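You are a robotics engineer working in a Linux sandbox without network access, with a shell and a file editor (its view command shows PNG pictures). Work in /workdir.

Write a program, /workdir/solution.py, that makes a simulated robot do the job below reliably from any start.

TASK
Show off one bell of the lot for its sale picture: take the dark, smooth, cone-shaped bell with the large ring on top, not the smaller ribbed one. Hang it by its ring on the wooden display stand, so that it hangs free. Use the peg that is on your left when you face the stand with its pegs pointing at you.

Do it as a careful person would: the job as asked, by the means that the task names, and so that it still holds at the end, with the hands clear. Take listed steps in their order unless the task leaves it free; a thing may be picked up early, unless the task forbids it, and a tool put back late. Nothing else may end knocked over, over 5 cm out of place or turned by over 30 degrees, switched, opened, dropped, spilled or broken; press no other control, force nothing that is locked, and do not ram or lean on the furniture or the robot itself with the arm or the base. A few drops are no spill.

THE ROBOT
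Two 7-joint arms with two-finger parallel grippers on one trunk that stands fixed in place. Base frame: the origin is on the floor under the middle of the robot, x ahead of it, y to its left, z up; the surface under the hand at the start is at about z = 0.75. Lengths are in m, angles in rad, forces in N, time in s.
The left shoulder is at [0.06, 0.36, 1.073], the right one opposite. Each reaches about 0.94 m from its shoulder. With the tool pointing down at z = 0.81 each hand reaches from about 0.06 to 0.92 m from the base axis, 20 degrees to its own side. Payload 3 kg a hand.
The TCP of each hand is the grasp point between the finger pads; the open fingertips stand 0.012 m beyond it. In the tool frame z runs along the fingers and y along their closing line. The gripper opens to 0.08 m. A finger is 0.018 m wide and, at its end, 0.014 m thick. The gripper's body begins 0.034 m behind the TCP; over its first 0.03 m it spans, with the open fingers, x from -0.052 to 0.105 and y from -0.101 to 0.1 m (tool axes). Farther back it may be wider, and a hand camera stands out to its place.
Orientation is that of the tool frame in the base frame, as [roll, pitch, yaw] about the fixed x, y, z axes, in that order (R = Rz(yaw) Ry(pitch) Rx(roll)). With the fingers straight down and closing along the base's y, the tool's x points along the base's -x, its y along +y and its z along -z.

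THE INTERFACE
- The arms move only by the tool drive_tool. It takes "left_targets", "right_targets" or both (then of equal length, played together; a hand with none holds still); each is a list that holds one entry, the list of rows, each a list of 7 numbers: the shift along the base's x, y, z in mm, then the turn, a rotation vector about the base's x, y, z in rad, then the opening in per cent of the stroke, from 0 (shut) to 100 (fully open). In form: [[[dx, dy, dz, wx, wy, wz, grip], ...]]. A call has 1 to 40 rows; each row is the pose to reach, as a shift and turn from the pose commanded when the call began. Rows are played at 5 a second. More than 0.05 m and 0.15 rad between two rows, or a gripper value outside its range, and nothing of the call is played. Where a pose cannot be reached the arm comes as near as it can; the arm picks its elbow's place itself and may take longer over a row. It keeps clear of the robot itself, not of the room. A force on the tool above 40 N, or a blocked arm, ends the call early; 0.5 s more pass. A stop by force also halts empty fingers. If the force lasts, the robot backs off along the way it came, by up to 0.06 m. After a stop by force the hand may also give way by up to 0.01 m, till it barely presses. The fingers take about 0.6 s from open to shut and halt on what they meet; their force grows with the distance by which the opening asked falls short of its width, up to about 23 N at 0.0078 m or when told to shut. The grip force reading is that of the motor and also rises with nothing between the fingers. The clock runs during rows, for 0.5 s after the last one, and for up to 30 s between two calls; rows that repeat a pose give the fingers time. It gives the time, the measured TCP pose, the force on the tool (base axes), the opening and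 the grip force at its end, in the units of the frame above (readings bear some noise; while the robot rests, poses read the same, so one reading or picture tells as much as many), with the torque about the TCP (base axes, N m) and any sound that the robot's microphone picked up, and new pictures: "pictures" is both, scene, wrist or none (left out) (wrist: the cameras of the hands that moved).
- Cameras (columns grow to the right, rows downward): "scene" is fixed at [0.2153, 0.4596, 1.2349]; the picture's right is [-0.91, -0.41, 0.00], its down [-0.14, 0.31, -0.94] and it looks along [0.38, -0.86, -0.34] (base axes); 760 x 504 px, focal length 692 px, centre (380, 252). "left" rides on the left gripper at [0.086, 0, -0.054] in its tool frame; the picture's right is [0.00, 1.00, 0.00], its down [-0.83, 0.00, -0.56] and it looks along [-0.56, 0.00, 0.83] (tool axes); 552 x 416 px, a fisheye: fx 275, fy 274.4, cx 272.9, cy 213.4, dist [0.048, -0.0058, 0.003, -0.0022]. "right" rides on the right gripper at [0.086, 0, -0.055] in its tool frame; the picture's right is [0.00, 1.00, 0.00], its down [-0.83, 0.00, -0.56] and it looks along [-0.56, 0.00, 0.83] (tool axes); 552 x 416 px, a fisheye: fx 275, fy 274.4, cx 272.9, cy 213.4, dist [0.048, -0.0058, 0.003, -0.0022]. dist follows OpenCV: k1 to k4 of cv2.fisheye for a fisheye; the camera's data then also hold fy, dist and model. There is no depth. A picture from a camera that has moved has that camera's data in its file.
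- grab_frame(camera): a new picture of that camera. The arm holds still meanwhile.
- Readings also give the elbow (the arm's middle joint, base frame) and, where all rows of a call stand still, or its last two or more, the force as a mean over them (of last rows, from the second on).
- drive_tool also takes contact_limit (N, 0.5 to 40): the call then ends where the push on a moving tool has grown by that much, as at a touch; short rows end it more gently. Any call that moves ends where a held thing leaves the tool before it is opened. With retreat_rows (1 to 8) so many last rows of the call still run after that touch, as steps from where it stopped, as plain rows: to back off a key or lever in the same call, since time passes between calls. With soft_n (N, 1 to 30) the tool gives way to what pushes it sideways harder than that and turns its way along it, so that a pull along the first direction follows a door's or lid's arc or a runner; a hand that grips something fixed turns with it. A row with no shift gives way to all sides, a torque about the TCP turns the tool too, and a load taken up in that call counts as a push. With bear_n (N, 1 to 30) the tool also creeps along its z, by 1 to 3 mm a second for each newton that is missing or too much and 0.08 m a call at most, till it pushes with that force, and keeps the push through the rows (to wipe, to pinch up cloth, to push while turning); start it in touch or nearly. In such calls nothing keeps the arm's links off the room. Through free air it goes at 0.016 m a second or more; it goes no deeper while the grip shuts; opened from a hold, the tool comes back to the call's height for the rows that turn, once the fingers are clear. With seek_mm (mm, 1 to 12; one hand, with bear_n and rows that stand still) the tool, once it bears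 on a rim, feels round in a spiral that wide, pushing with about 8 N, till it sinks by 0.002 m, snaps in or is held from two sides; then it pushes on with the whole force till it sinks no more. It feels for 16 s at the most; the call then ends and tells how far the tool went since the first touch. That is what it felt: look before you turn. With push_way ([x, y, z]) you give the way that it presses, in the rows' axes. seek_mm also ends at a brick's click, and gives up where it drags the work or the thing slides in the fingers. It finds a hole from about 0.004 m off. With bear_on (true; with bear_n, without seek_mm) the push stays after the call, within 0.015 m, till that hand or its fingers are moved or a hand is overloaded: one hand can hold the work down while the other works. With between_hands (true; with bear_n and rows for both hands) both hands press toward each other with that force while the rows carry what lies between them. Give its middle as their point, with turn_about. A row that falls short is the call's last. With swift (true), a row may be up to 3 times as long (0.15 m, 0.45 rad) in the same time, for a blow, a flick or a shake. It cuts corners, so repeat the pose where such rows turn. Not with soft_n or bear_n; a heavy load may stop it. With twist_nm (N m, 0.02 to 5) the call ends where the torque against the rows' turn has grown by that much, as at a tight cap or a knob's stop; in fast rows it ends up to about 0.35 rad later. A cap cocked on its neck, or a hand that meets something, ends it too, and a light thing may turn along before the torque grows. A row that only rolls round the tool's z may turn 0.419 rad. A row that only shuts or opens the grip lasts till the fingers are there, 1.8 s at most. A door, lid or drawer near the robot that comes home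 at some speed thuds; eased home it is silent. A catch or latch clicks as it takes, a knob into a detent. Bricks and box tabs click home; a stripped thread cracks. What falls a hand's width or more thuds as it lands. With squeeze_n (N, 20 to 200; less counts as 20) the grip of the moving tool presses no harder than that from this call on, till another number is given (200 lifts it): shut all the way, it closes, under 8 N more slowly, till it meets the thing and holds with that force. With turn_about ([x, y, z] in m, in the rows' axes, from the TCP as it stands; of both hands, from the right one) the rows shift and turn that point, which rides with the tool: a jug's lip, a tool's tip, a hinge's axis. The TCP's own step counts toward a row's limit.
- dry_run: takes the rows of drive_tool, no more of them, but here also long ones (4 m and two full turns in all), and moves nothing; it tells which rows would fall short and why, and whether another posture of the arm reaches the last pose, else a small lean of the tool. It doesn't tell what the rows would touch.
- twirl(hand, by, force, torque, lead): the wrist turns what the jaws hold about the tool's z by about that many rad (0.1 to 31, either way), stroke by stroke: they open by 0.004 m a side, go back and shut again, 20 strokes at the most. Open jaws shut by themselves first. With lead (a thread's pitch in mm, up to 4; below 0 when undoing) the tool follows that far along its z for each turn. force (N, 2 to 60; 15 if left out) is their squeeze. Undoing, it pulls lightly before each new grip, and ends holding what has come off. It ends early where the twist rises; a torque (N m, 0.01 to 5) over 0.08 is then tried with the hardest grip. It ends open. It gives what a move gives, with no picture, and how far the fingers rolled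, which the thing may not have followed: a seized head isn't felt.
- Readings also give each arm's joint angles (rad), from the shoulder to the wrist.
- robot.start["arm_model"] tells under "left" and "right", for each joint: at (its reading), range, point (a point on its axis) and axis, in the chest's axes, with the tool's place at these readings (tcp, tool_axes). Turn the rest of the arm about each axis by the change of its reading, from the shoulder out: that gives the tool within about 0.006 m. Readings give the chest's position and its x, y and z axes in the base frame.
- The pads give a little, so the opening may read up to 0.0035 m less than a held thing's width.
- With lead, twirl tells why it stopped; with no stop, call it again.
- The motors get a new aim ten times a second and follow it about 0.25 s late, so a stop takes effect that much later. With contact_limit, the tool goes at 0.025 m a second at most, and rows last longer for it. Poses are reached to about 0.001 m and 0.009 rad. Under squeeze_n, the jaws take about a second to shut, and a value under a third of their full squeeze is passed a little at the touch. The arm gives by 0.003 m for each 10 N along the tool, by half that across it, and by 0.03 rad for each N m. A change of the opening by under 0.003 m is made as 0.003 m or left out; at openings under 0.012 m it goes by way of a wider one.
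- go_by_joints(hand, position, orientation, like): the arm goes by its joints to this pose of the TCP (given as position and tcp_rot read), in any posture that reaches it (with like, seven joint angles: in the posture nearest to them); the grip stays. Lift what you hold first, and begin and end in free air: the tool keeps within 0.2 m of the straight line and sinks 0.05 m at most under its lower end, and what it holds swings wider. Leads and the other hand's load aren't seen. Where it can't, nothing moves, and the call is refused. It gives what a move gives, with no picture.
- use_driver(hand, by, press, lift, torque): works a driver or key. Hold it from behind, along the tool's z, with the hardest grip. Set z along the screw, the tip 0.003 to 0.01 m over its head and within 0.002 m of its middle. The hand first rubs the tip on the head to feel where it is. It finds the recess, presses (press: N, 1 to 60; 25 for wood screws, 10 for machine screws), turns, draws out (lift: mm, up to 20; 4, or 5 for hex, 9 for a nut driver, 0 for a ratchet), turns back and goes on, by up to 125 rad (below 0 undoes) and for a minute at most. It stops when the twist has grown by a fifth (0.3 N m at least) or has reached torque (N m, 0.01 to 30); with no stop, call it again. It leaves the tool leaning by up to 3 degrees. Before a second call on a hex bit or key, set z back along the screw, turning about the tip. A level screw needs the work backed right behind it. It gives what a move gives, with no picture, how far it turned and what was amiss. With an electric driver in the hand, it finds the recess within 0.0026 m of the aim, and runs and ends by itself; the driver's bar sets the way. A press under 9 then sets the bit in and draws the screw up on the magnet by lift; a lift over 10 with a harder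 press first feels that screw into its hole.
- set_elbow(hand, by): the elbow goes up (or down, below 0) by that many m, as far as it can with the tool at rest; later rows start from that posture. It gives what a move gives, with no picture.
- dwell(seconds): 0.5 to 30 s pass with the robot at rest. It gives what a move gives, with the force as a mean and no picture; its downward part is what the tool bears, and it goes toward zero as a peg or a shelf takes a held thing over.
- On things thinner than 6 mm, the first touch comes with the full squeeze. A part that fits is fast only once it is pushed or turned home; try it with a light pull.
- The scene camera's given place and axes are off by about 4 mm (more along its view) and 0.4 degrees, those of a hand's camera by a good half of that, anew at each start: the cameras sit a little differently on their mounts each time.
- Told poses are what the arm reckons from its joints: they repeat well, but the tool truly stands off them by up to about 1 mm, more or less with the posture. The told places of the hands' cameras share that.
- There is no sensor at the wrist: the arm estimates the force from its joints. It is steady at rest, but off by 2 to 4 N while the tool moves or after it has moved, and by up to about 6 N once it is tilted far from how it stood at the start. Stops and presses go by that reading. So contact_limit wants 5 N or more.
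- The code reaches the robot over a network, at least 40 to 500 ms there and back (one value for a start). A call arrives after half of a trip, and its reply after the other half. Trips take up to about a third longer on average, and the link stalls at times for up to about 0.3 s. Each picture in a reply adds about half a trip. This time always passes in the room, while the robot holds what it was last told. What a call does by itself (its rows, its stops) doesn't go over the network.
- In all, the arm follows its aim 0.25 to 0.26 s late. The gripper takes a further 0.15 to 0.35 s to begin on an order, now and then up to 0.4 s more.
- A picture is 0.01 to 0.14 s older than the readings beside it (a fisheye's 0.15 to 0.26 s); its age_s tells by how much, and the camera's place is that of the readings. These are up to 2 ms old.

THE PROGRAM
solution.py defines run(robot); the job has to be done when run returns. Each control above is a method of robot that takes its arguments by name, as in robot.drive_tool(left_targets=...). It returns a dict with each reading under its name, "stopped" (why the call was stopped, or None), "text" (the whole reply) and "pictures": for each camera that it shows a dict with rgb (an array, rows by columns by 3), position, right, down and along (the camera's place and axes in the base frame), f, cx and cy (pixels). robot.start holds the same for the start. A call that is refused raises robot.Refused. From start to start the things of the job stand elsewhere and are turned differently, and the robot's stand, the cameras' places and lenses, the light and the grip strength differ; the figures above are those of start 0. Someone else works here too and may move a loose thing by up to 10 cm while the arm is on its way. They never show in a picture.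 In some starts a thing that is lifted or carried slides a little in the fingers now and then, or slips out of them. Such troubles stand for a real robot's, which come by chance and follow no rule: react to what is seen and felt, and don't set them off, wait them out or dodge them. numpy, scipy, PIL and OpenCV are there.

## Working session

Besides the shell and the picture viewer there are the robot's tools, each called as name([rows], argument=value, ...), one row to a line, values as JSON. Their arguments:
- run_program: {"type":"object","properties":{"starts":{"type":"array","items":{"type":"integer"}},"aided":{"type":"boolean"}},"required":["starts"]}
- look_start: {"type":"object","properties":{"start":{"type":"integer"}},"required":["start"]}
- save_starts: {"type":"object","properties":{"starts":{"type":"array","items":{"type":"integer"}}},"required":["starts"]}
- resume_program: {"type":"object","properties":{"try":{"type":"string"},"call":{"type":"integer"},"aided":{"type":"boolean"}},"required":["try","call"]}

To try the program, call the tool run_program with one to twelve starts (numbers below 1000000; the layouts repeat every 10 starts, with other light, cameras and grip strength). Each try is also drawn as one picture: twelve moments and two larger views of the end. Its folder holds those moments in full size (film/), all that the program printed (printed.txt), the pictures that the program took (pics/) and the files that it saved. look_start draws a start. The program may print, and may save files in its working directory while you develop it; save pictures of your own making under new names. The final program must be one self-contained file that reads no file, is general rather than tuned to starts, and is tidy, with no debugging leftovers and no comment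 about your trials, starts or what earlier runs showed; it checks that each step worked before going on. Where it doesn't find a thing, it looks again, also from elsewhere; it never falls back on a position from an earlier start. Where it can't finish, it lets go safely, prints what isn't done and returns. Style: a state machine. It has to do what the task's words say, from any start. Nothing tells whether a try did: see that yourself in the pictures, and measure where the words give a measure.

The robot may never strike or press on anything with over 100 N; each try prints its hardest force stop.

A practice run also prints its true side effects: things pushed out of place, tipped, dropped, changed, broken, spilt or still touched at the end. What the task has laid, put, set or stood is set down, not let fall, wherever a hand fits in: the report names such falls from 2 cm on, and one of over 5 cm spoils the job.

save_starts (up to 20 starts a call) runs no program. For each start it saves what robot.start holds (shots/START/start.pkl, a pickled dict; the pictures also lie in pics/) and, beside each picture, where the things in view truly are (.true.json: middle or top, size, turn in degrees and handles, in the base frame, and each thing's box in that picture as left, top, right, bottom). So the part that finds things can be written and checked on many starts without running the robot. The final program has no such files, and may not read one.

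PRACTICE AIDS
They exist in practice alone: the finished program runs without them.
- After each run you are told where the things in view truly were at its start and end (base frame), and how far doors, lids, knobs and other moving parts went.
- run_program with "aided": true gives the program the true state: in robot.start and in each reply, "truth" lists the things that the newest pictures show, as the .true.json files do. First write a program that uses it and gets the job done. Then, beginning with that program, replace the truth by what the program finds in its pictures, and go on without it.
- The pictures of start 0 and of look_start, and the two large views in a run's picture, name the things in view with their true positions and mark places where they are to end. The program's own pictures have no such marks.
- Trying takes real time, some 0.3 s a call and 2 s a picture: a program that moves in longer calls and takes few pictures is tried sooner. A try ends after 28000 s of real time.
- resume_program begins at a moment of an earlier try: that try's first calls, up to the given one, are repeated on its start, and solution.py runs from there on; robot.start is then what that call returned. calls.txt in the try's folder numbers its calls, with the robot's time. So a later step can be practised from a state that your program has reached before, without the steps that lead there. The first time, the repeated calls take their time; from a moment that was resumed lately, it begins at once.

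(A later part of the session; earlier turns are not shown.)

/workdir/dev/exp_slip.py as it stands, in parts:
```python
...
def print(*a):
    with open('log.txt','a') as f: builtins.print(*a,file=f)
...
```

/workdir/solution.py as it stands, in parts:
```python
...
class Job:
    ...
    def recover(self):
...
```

```bash
cd /workdir; echo 152; sed -n 34,48p runs/049_start152/calls.txt | cut -c1-260; echo 153; for r in 42,49 76,83 115,122 184,191 210,217; do sed -n ${r}p runs/049_start153/calls.txt | cut -c1-260; echo; done; ls runs/049_start153/pics | grep png | tr '\n' ' '; echo; ls runs/049_start152/pics | grep png | tr '\n' ' '
```

```text
152
34 63.2 s drive_tool
35 63.3 s grab_frame
36 66.3 s drive_tool
37 66.4 s grab_frame
38 79.3 s drive_tool
39 84.2 s drive_tool
40 85.3 s drive_tool
41 86.8 s dwell
42 88.8 s drive_tool
43 93.3 s drive_tool
44 95.1 s drive_tool
45 95.2 s grab_frame
46 99.4 s drive_tool
47 100.8 s drive_tool
48 100.8 s grab_frame
153
42 90.0 s grab_frame
43 93.2 s drive_tool
44 93.4 s grab_frame
45 104.4 s drive_tool
46 106.2 s dwell
47 108.4 s drive_tool
48 110.6 s drive_tool
49 110.9 s grab_frame

76 181.6 s drive_tool
77 181.8 s grab_frame
78 197.4 s drive_tool
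79 200.2 s drive_tool
80 201.9 s dwell
81 204.3 s drive_tool
82 207.1 s dwell
83 207.3 s grab_frame

115 291.2 s drive_tool
116 291.4 s grab_frame
117 304.2 s drive_tool
118 305.6 s drive_tool
119 307.4 s dwell
120 309.8 s drive_tool
121 314.1 s drive_tool
122 316.4 s drive_tool

184 477.8 s grab_frame
185 480.9 s drive_tool
186 481.2 s grab_frame
187 493.1 s drive_tool
188 494.9 s dwell
189 497.0 s drive_tool
190 499.3 s drive_tool
191 499.6 s grab_frame

210 548.8 s grab_frame
211 552.1 s drive_tool
212 552.4 s grab_frame
213 566.2 s drive_tool
214 567.9 s dwell
215 570.3 s drive_tool
216 571.4 s set_elbow
217 573.4 s drive_tool

000_left.png 000_right.png 000_scene.png 006_left.png 009_left.png 011_left.png 014_left.png 017_left.png 019_left.png 022_left.png 025_left.png 027_left.png 030_left.png 036_left.png 038_left.png 048_left.png 050_left.png 053_left.png 055_left.png 058_left.png 065_left.png 069_left.png 073_left.png 076_left.png 078_left.png 082_left.png 084_left.png 090_left.png 093_left.png 095_left.png 097_left.png 100_left.png 107_left.png 112_left.png 115_left.png 117_left.png 119_left.png 122_left.png 124_left.png 126_left.png 129_left.png 133_left.png 137_left.png 140_left.png 142_left.png 144_left.png 146_left.png 154_left.png 158_left.png 161_left.png 163_left.png 166_left.png 172_right.png 174_right.png 176_right.png 183_right.png 185_right.png 187_right.png 189_right.png 191_right.png 194_right.png 201_right.png 204_right.png 208_right.png 210_right.png 212_right.png 216_right.png 218_right.png 220_right.png 222_right.png 224_right.png 230_right.png 233_right.png 236_right.png 238_right.png 241_right.png 244_right.png 246_right.png 248_right.png 250_right.png 253_right.png 259_right.png 262_right.png 266_right.png 268_right.png 270_right.png 278_left.png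 280_left.png 282_left.png 284_left.png 286_left.png 288_left.png 296_left.png 299_left.png 302_left.png 304_left.png 306_left.png 310_left.png 312_left.png 314_left.png 316_left.png 318_left.png 320_left.png 330_left.png 332_left.png 336_right.png 338_right.png 340_right.png 345_right.png 347_right.png 349_right.png 351_right.png 356_left.png 358_left.png 361_left.png 367_left.png 369_left.png 371_left.png 373_left.png 375_left.png 379_left.png 381_left.png 387_left.png 
000_left.png 000_right.png 000_scene.png 006_left.png 008_left.png 011_left.png 013_left.png 016_left.png 018_left.png 021_left.png 025_left.png 028_left.png 030_left.png 037_left.png 039_left.png 042_left.png 044_left.png 046_left.png 057_left.png 061_left.png 065_left.png 068_left.png 070_left.png 074_left.png 081_left.png 085_left.png 089_left.png 091_left.png 093_left.png 099_right.png 102_right.png 104_right.png 114_right.png 116_right.png 118_right.png 121_right.png 123_right.png 126_right.png 128_right.png 135_right.png 
```

```bash
cd /workdir; grep -n "dwell\|class .*Exception\|class .*Error\|def recover\|Slipped\|Lost\|raise " solution.py | head -80; echo; tail -25 runs/049_start153/calls.txt; grep -c . runs/049_start153/calls.txt; grep dwell runs/049_start153/calls.txt; echo; grep dwell runs/049_start152/calls.txt
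```

```text
697:class Blocked(Exception):
701:class Dropped(Exception):
888:            raise Dropped("the bell slipped out of the fingers")
890:            raise Blocked(reply["stopped"])
904:                raise Blocked("the arm fell short of its aim")
936:        self.readings.update(self.robot.dwell(seconds=seconds))
1522:            raise Blocked("there is no clear way for the arm")
1544:                raise Blocked("the arm would touch something")
1618:        raise Blocked("the stand with its pegs could not be made out")
1787:                raise Blocked("there is no clear spot to set the bell down on")
1885:    def recover(self):

315 826.6 s drive_tool
316 832.3 s go_by_joints
317 836.8 s drive_tool
318 837.9 s drive_tool
319 838.2 s grab_frame
320 841.0 s drive_tool
321 841.2 s grab_frame
322 843.1 s drive_tool
323 843.3 s grab_frame
324 845.0 s drive_tool
325 845.2 s grab_frame
326 848.6 s drive_tool
327 848.8 s grab_frame
328 862.1 s drive_tool
329 866.6 s drive_tool
330 866.9 s grab_frame
331 869.5 s drive_tool
332 869.7 s grab_frame
333 871.7 s drive_tool
334 873.9 s drive_tool
335 876.2 s drive_tool
336 878.0 s drive_tool
337 880.7 s dwell
338 881.0 s grab_frame
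339 884.2 s drive_tool
339
46 106.2 s dwell
80 201.9 s dwell
82 207.1 s dwell
119 307.4 s dwell
188 494.9 s dwell
214 567.9 s dwell
337 880.7 s dwell

41 86.8 s dwell
108 248.2 s dwell
```

View /workdir/runs/049_start153/film.png

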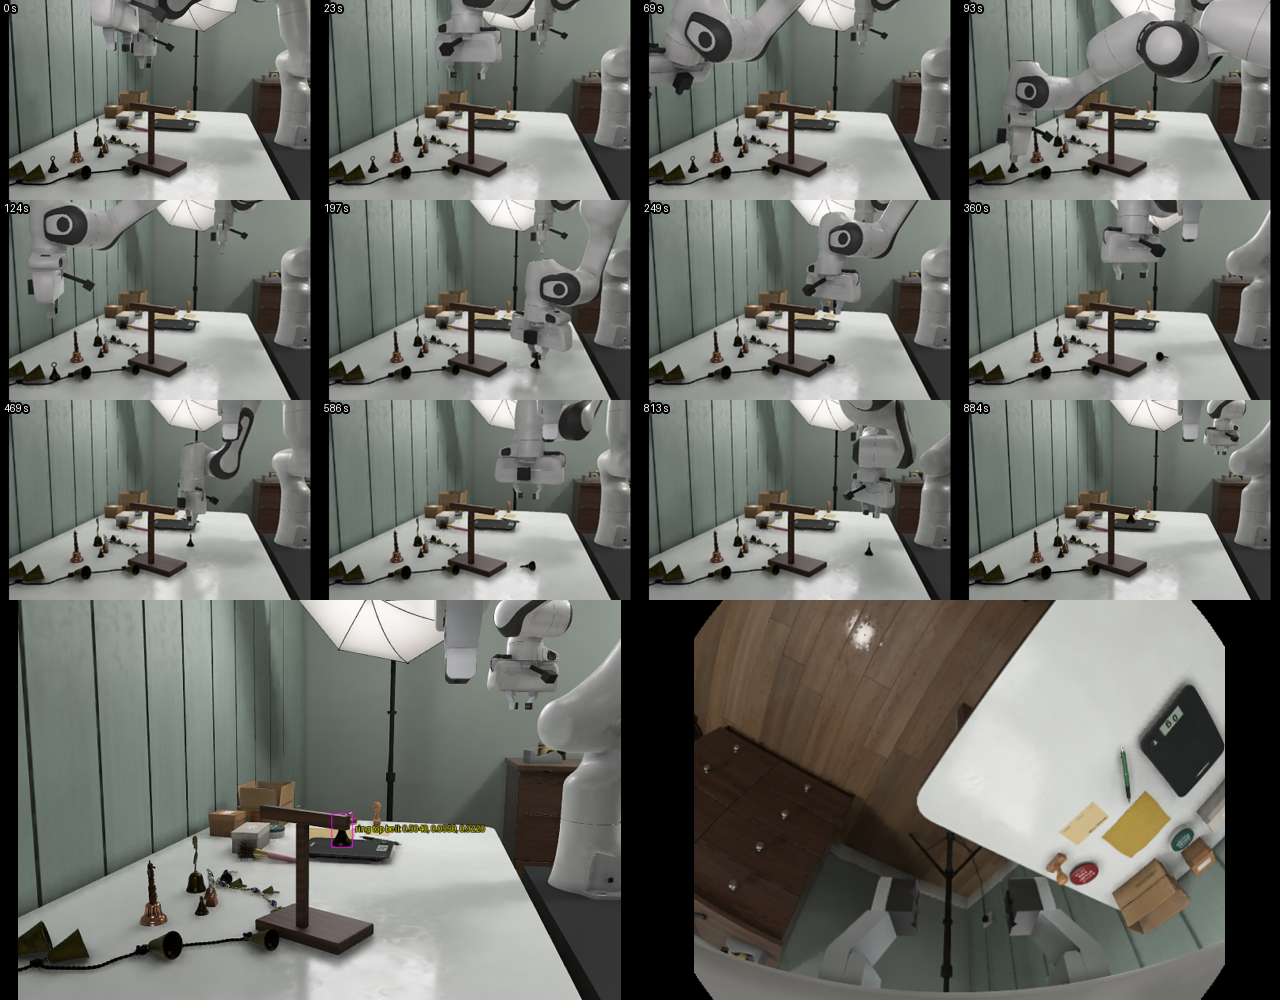

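View /workdir/runs/049_start152/film.png

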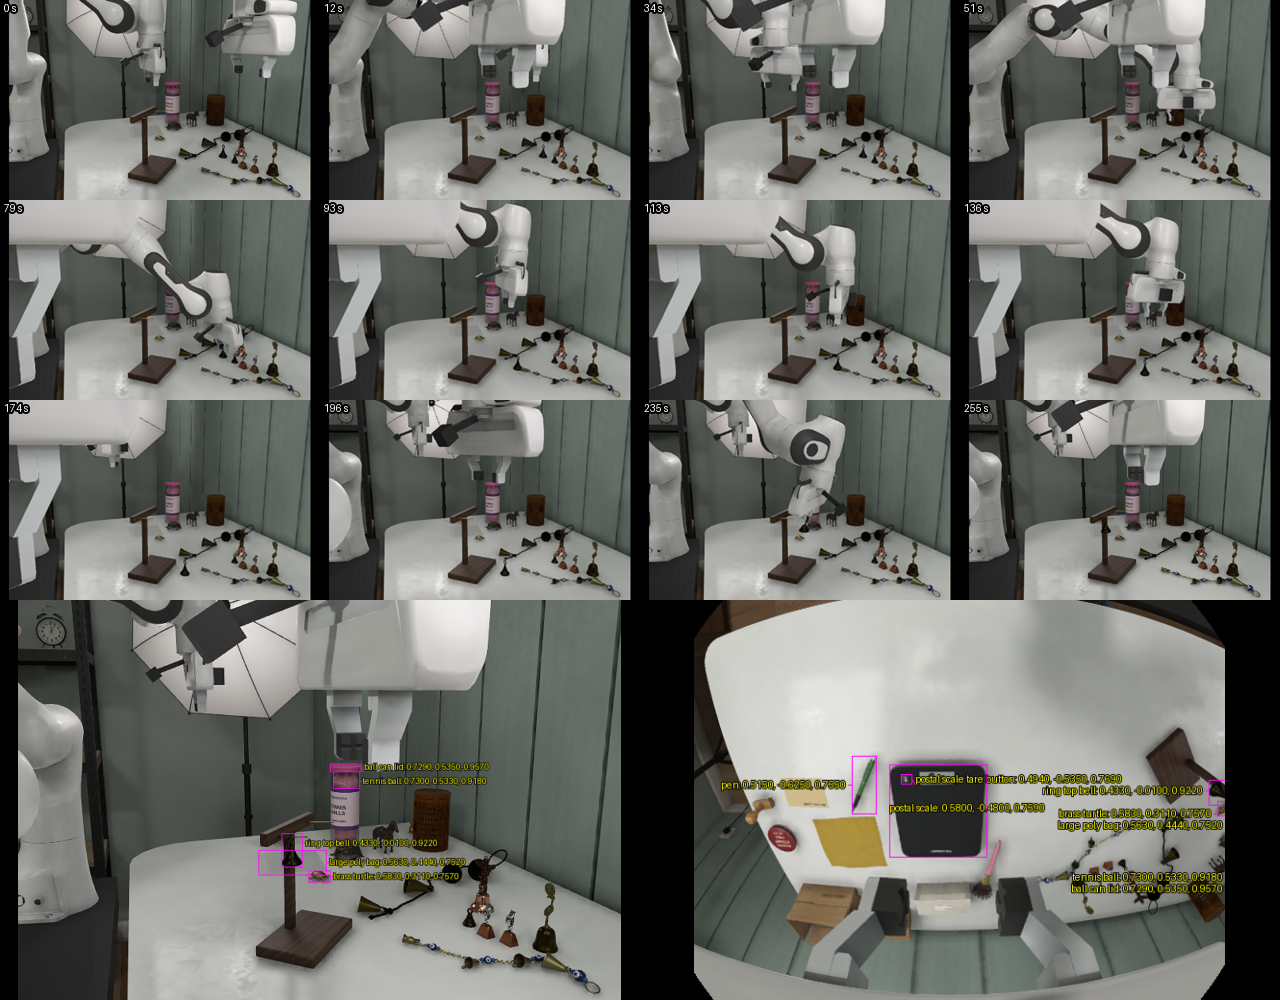

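```bash
cd /workdir; sed -n 875,940p solution.py; sed -n 1880,1926p solution.py
python3 - <<'E'
import glob,os,re
from PIL import Image, ImageDraw
ev=[(152,41),(153,46),(153,80),(153,119),(153,188),(153,214)]
tiles=[]
for s,c in ev:
    d=f'runs/049_start{s}'
    calls=[l.split() for l in open(d+'/calls.txt') if l.strip()]
    grabs=[int(l[0]) for l in calls if l[-1]=='grab_frame']
    pics=sorted(p for p in glob.glob(d+'/pics/*.png') if not os.path.basename(p).startswith('000'))
    print(s,len(grabs),len(pics))
    before=[i for i,g in enumerate(grabs) if g<c][-1]
    row=[]
    for i in (before,before+1,before+2):
        im=Image.open(pics[i]).convert('RGB').resize((414,312))
        ImageDraw.Draw(im).text((4,4),f'{s} recover@{c} grab call {grabs[i]} {os.path.basename(pics[i])}',fill=(255,255,0))
        row.append(im)
    tiles.append(row)
for k in range(2):
    sheet=Image.new('RGB',(414*3,312*3))
    for r,row in enumerate(tiles[3*k:3*k+3]):
        for j,im in enumerate(row): sheet.paste(im,(414*j,312*r))
    sheet.save(f'/tmp/recov_{k}.png')
E
```

```text
        pivots, axes, _, frames = self.chain(joints)
        elbow, wrist, last = pivots[:, 3], pivots[:, 5], pivots[:, 6]
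        corner = last + frames[:, :, 2] * ((wrist - last) * frames[:, :, 2]).sum(1, keepdims=True)
        forearm = [wrist + self.sign * (back * axes[:, 4] - inward * axes[:, 5]) for back, inward in self.FOREARM]
        ends = [elbow - 0.05 * axes[:, 3], elbow + 0.05 * axes[:, 3], corner, (corner + wrist) / 2]
        return np.stack(forearm + ends, 1)

    def play(self, rows, **options):
        rows = [[float(v) for v in row] + [100 * self.opening / STROKE] for row in rows]
        reply = self.robot.drive_tool(**{self.side + "_targets": [rows]}, **options)
        self.readings.update(reply)
        if self.holding and (not self.gripping or "left the tool" in (reply["stopped"] or "")):
            self.holding = False
            raise Dropped("the bell slipped out of the fingers")
        if reply["stopped"]:
            raise Blocked(reply["stopped"])

    def follow(self, poses, **options):
        """Drive the tool through closely spaced poses."""
        while poses:
            start, rows = self.pose, []
            for pose in poses[:36]:
                rows.append(np.r_[1000 * (pose.p - start.p), turn_vector(pose.R @ start.R.T)])
                if np.linalg.norm(rows[-1][3:]) > 1.6:
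                    break
            self.play(rows + rows[-1:], **options)
            goal, poses = poses[len(rows) - 1], poses[len(rows):]
            askew = np.linalg.norm(turn_vector(goal.R @ self.pose.R.T))
            if np.linalg.norm(goal.p - self.pose.p) > 0.005 or askew > 0.025:
                raise Blocked("the arm fell short of its aim")

    def move(self, pose, step=0.04, **options):
        """Drive the tool straight to pose."""
        near = np.linalg.norm(turn_vector(pose.R @ self.pose.R.T)) < 0.2
        self.follow(line(self.pose, pose, step, 0.0 if near else self.spin_to(pose)), **options)

    def set_fingers(self, opening):
        self.opening = opening
        self.holding = False
        self.play(np.zeros((6, 6)), squeeze_n=20)

    def close_fingers(self):
        """Grip, then aim the jaws only a little under the width, so that they can't flick a slipping thing away."""
        self.set_fingers(0.0)
        if self.width > 0.013:
            self.opening = max(0.0121, self.width - 0.0035)

    def raise_elbow(self):
        """Bring the elbow back up where it has swung out to a side."""
        joints, reached = self.solve([self.pose])
        upright, actual = self.chain(np.vstack([joints, self.joints]))[0][:, 3]
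        if reached[0] and np.linalg.norm(upright - actual) > 0.03:
            self.readings.update(self.robot.set_elbow(hand=self.side, by=0.15))

    def untwist(self):
        """In free air, swing the arm back into the elbow-up posture."""
        self.readings.update(self.robot.go_by_joints(
            hand=self.side, position=self.readings[self.side + "_position"],
            orientation=self.readings[self.side + "_tcp_rot"], like=self.solve([self.pose])[0][0].tolist()))

    def wait(self, seconds):
        self.readings.update(self.robot.dwell(seconds=seconds))

    def look(self):
        picture = self.robot.grab_frame(camera=self.side)["pictures"][self.side]
        return View(picture, self.mount, self.pose, self.width)
        views = self.look_round(peg, peg[2] + 0.06, front + np.array([-0.9, 0, 0.9]))
        return State.DONE if self.hanging_bell(views) is not None else State.SEARCH

    # ---- when things go wrong

    def recover(self):
        arm = self.arm
        arm.wait(1.0)
        if self.held is not None and arm.gripping:
            arm.holding = True
            self.withdraw()
            self.check_hold()
            return State.SET_DOWN
        at_the_peg = self.held is not None and np.linalg.norm(self.peg_miss(arm.pose @ self.held)[1]) < 0.01
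        self.let_go(min(STROKE, arm.width + 0.01))
        self.withdraw()
        arm.opening = max(arm.opening, Grip.RING_EDGES.opening)
        self.fresh = []
        return State.VERIFY if at_the_peg else State.SEARCH

    def lower_and_let_go(self):
        """Leave the held bell on whatever is under it."""
        start = self.arm.pose
        points = start.apply(hand_points(self.arm.opening, self.held))
        gap = self.planner.table.above(points, 0, everything=True).min()
        with contextlib.suppress(Blocked):
            self.arm.move(start.shifted(-max(0, gap) * Z), 0.01, contact_limit=7)
        self.let_go(self.grasp.grip.opening)
        self.arm.move(start, 0.015)

    def finish(self, done):
        """Leave the hand empty and clear of everything, and tell how it went."""
        mishaps = Blocked, Dropped, self.robot.Refused
        with contextlib.suppress(*mishaps):
            self.withdraw()
        for put_away in (self.set_down, self.lower_and_let_go):
            if self.held is not None:
                with contextlib.suppress(*mishaps):
                    put_away()
        with contextlib.suppress(*mishaps):
            self.travel(self.arm.rest)
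        print("The bell hangs by its ring on the left peg." if done
              else f"Not done: the bell does not hang on the left peg, because {self.trouble}.")


def run(robot):
    Job(robot).run()
152 37 37
153 120 120
153 120 120
153 120 120
153 120 120
153 120 120
```

View /tmp/recov_0.png

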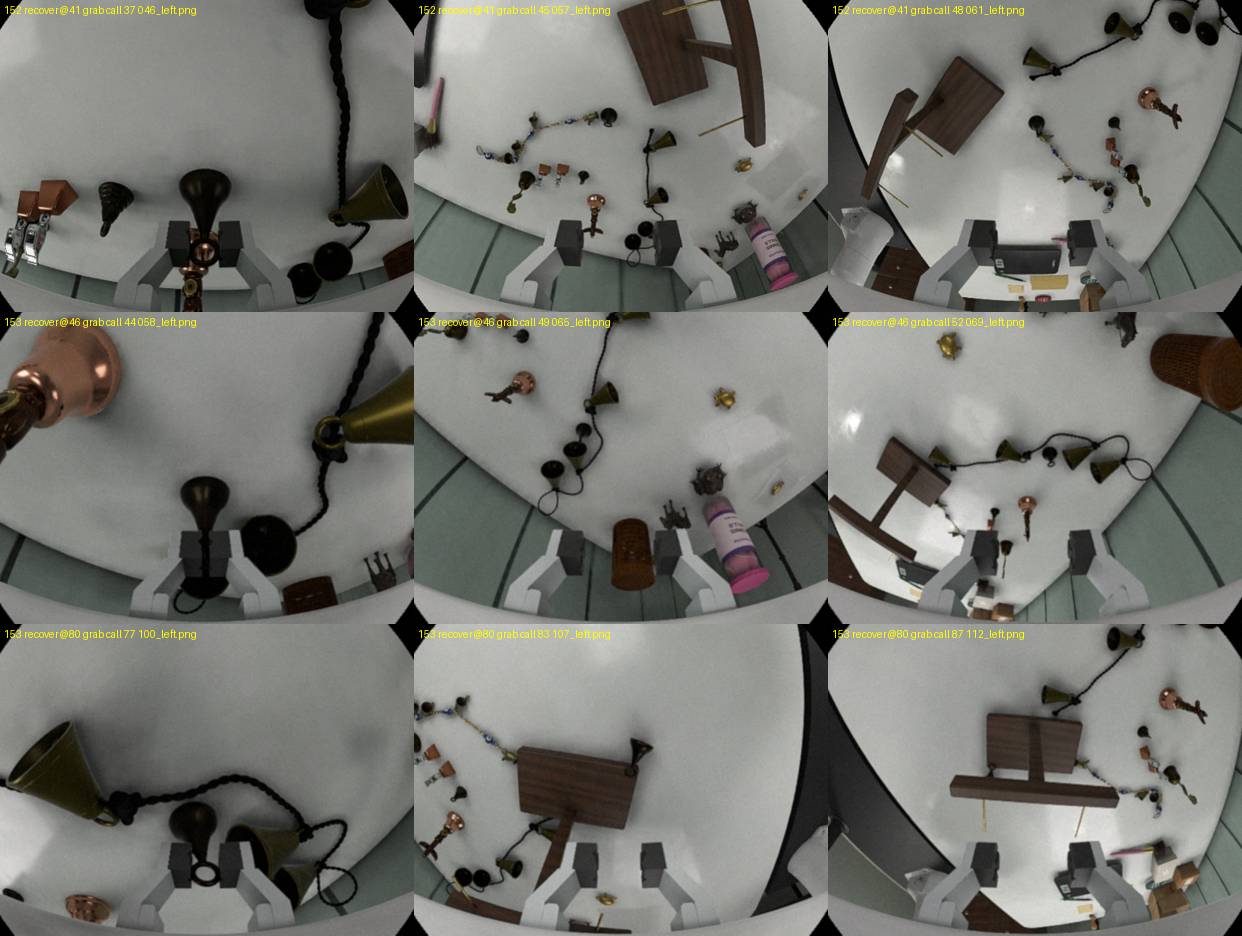

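View /tmp/recov_1.png

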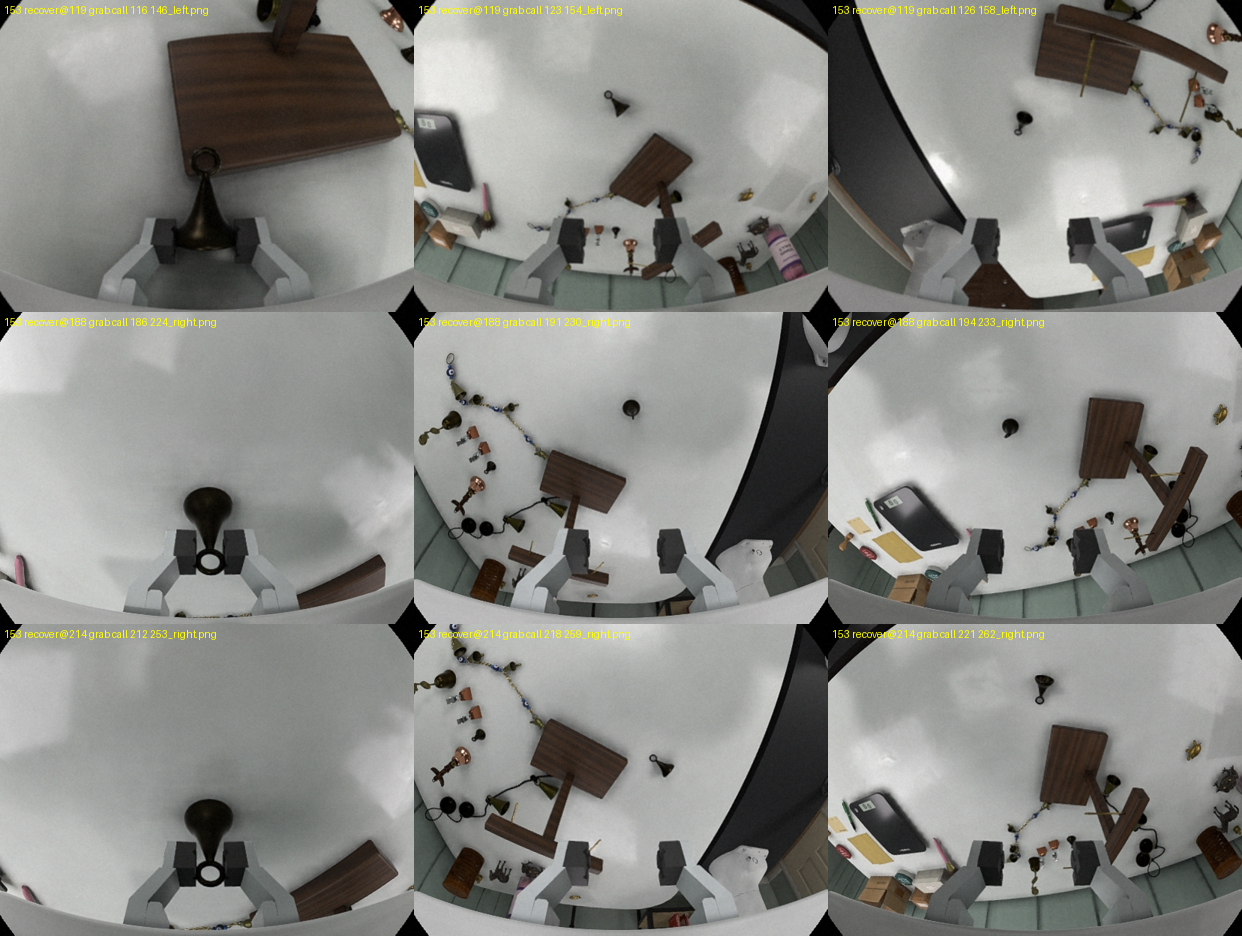

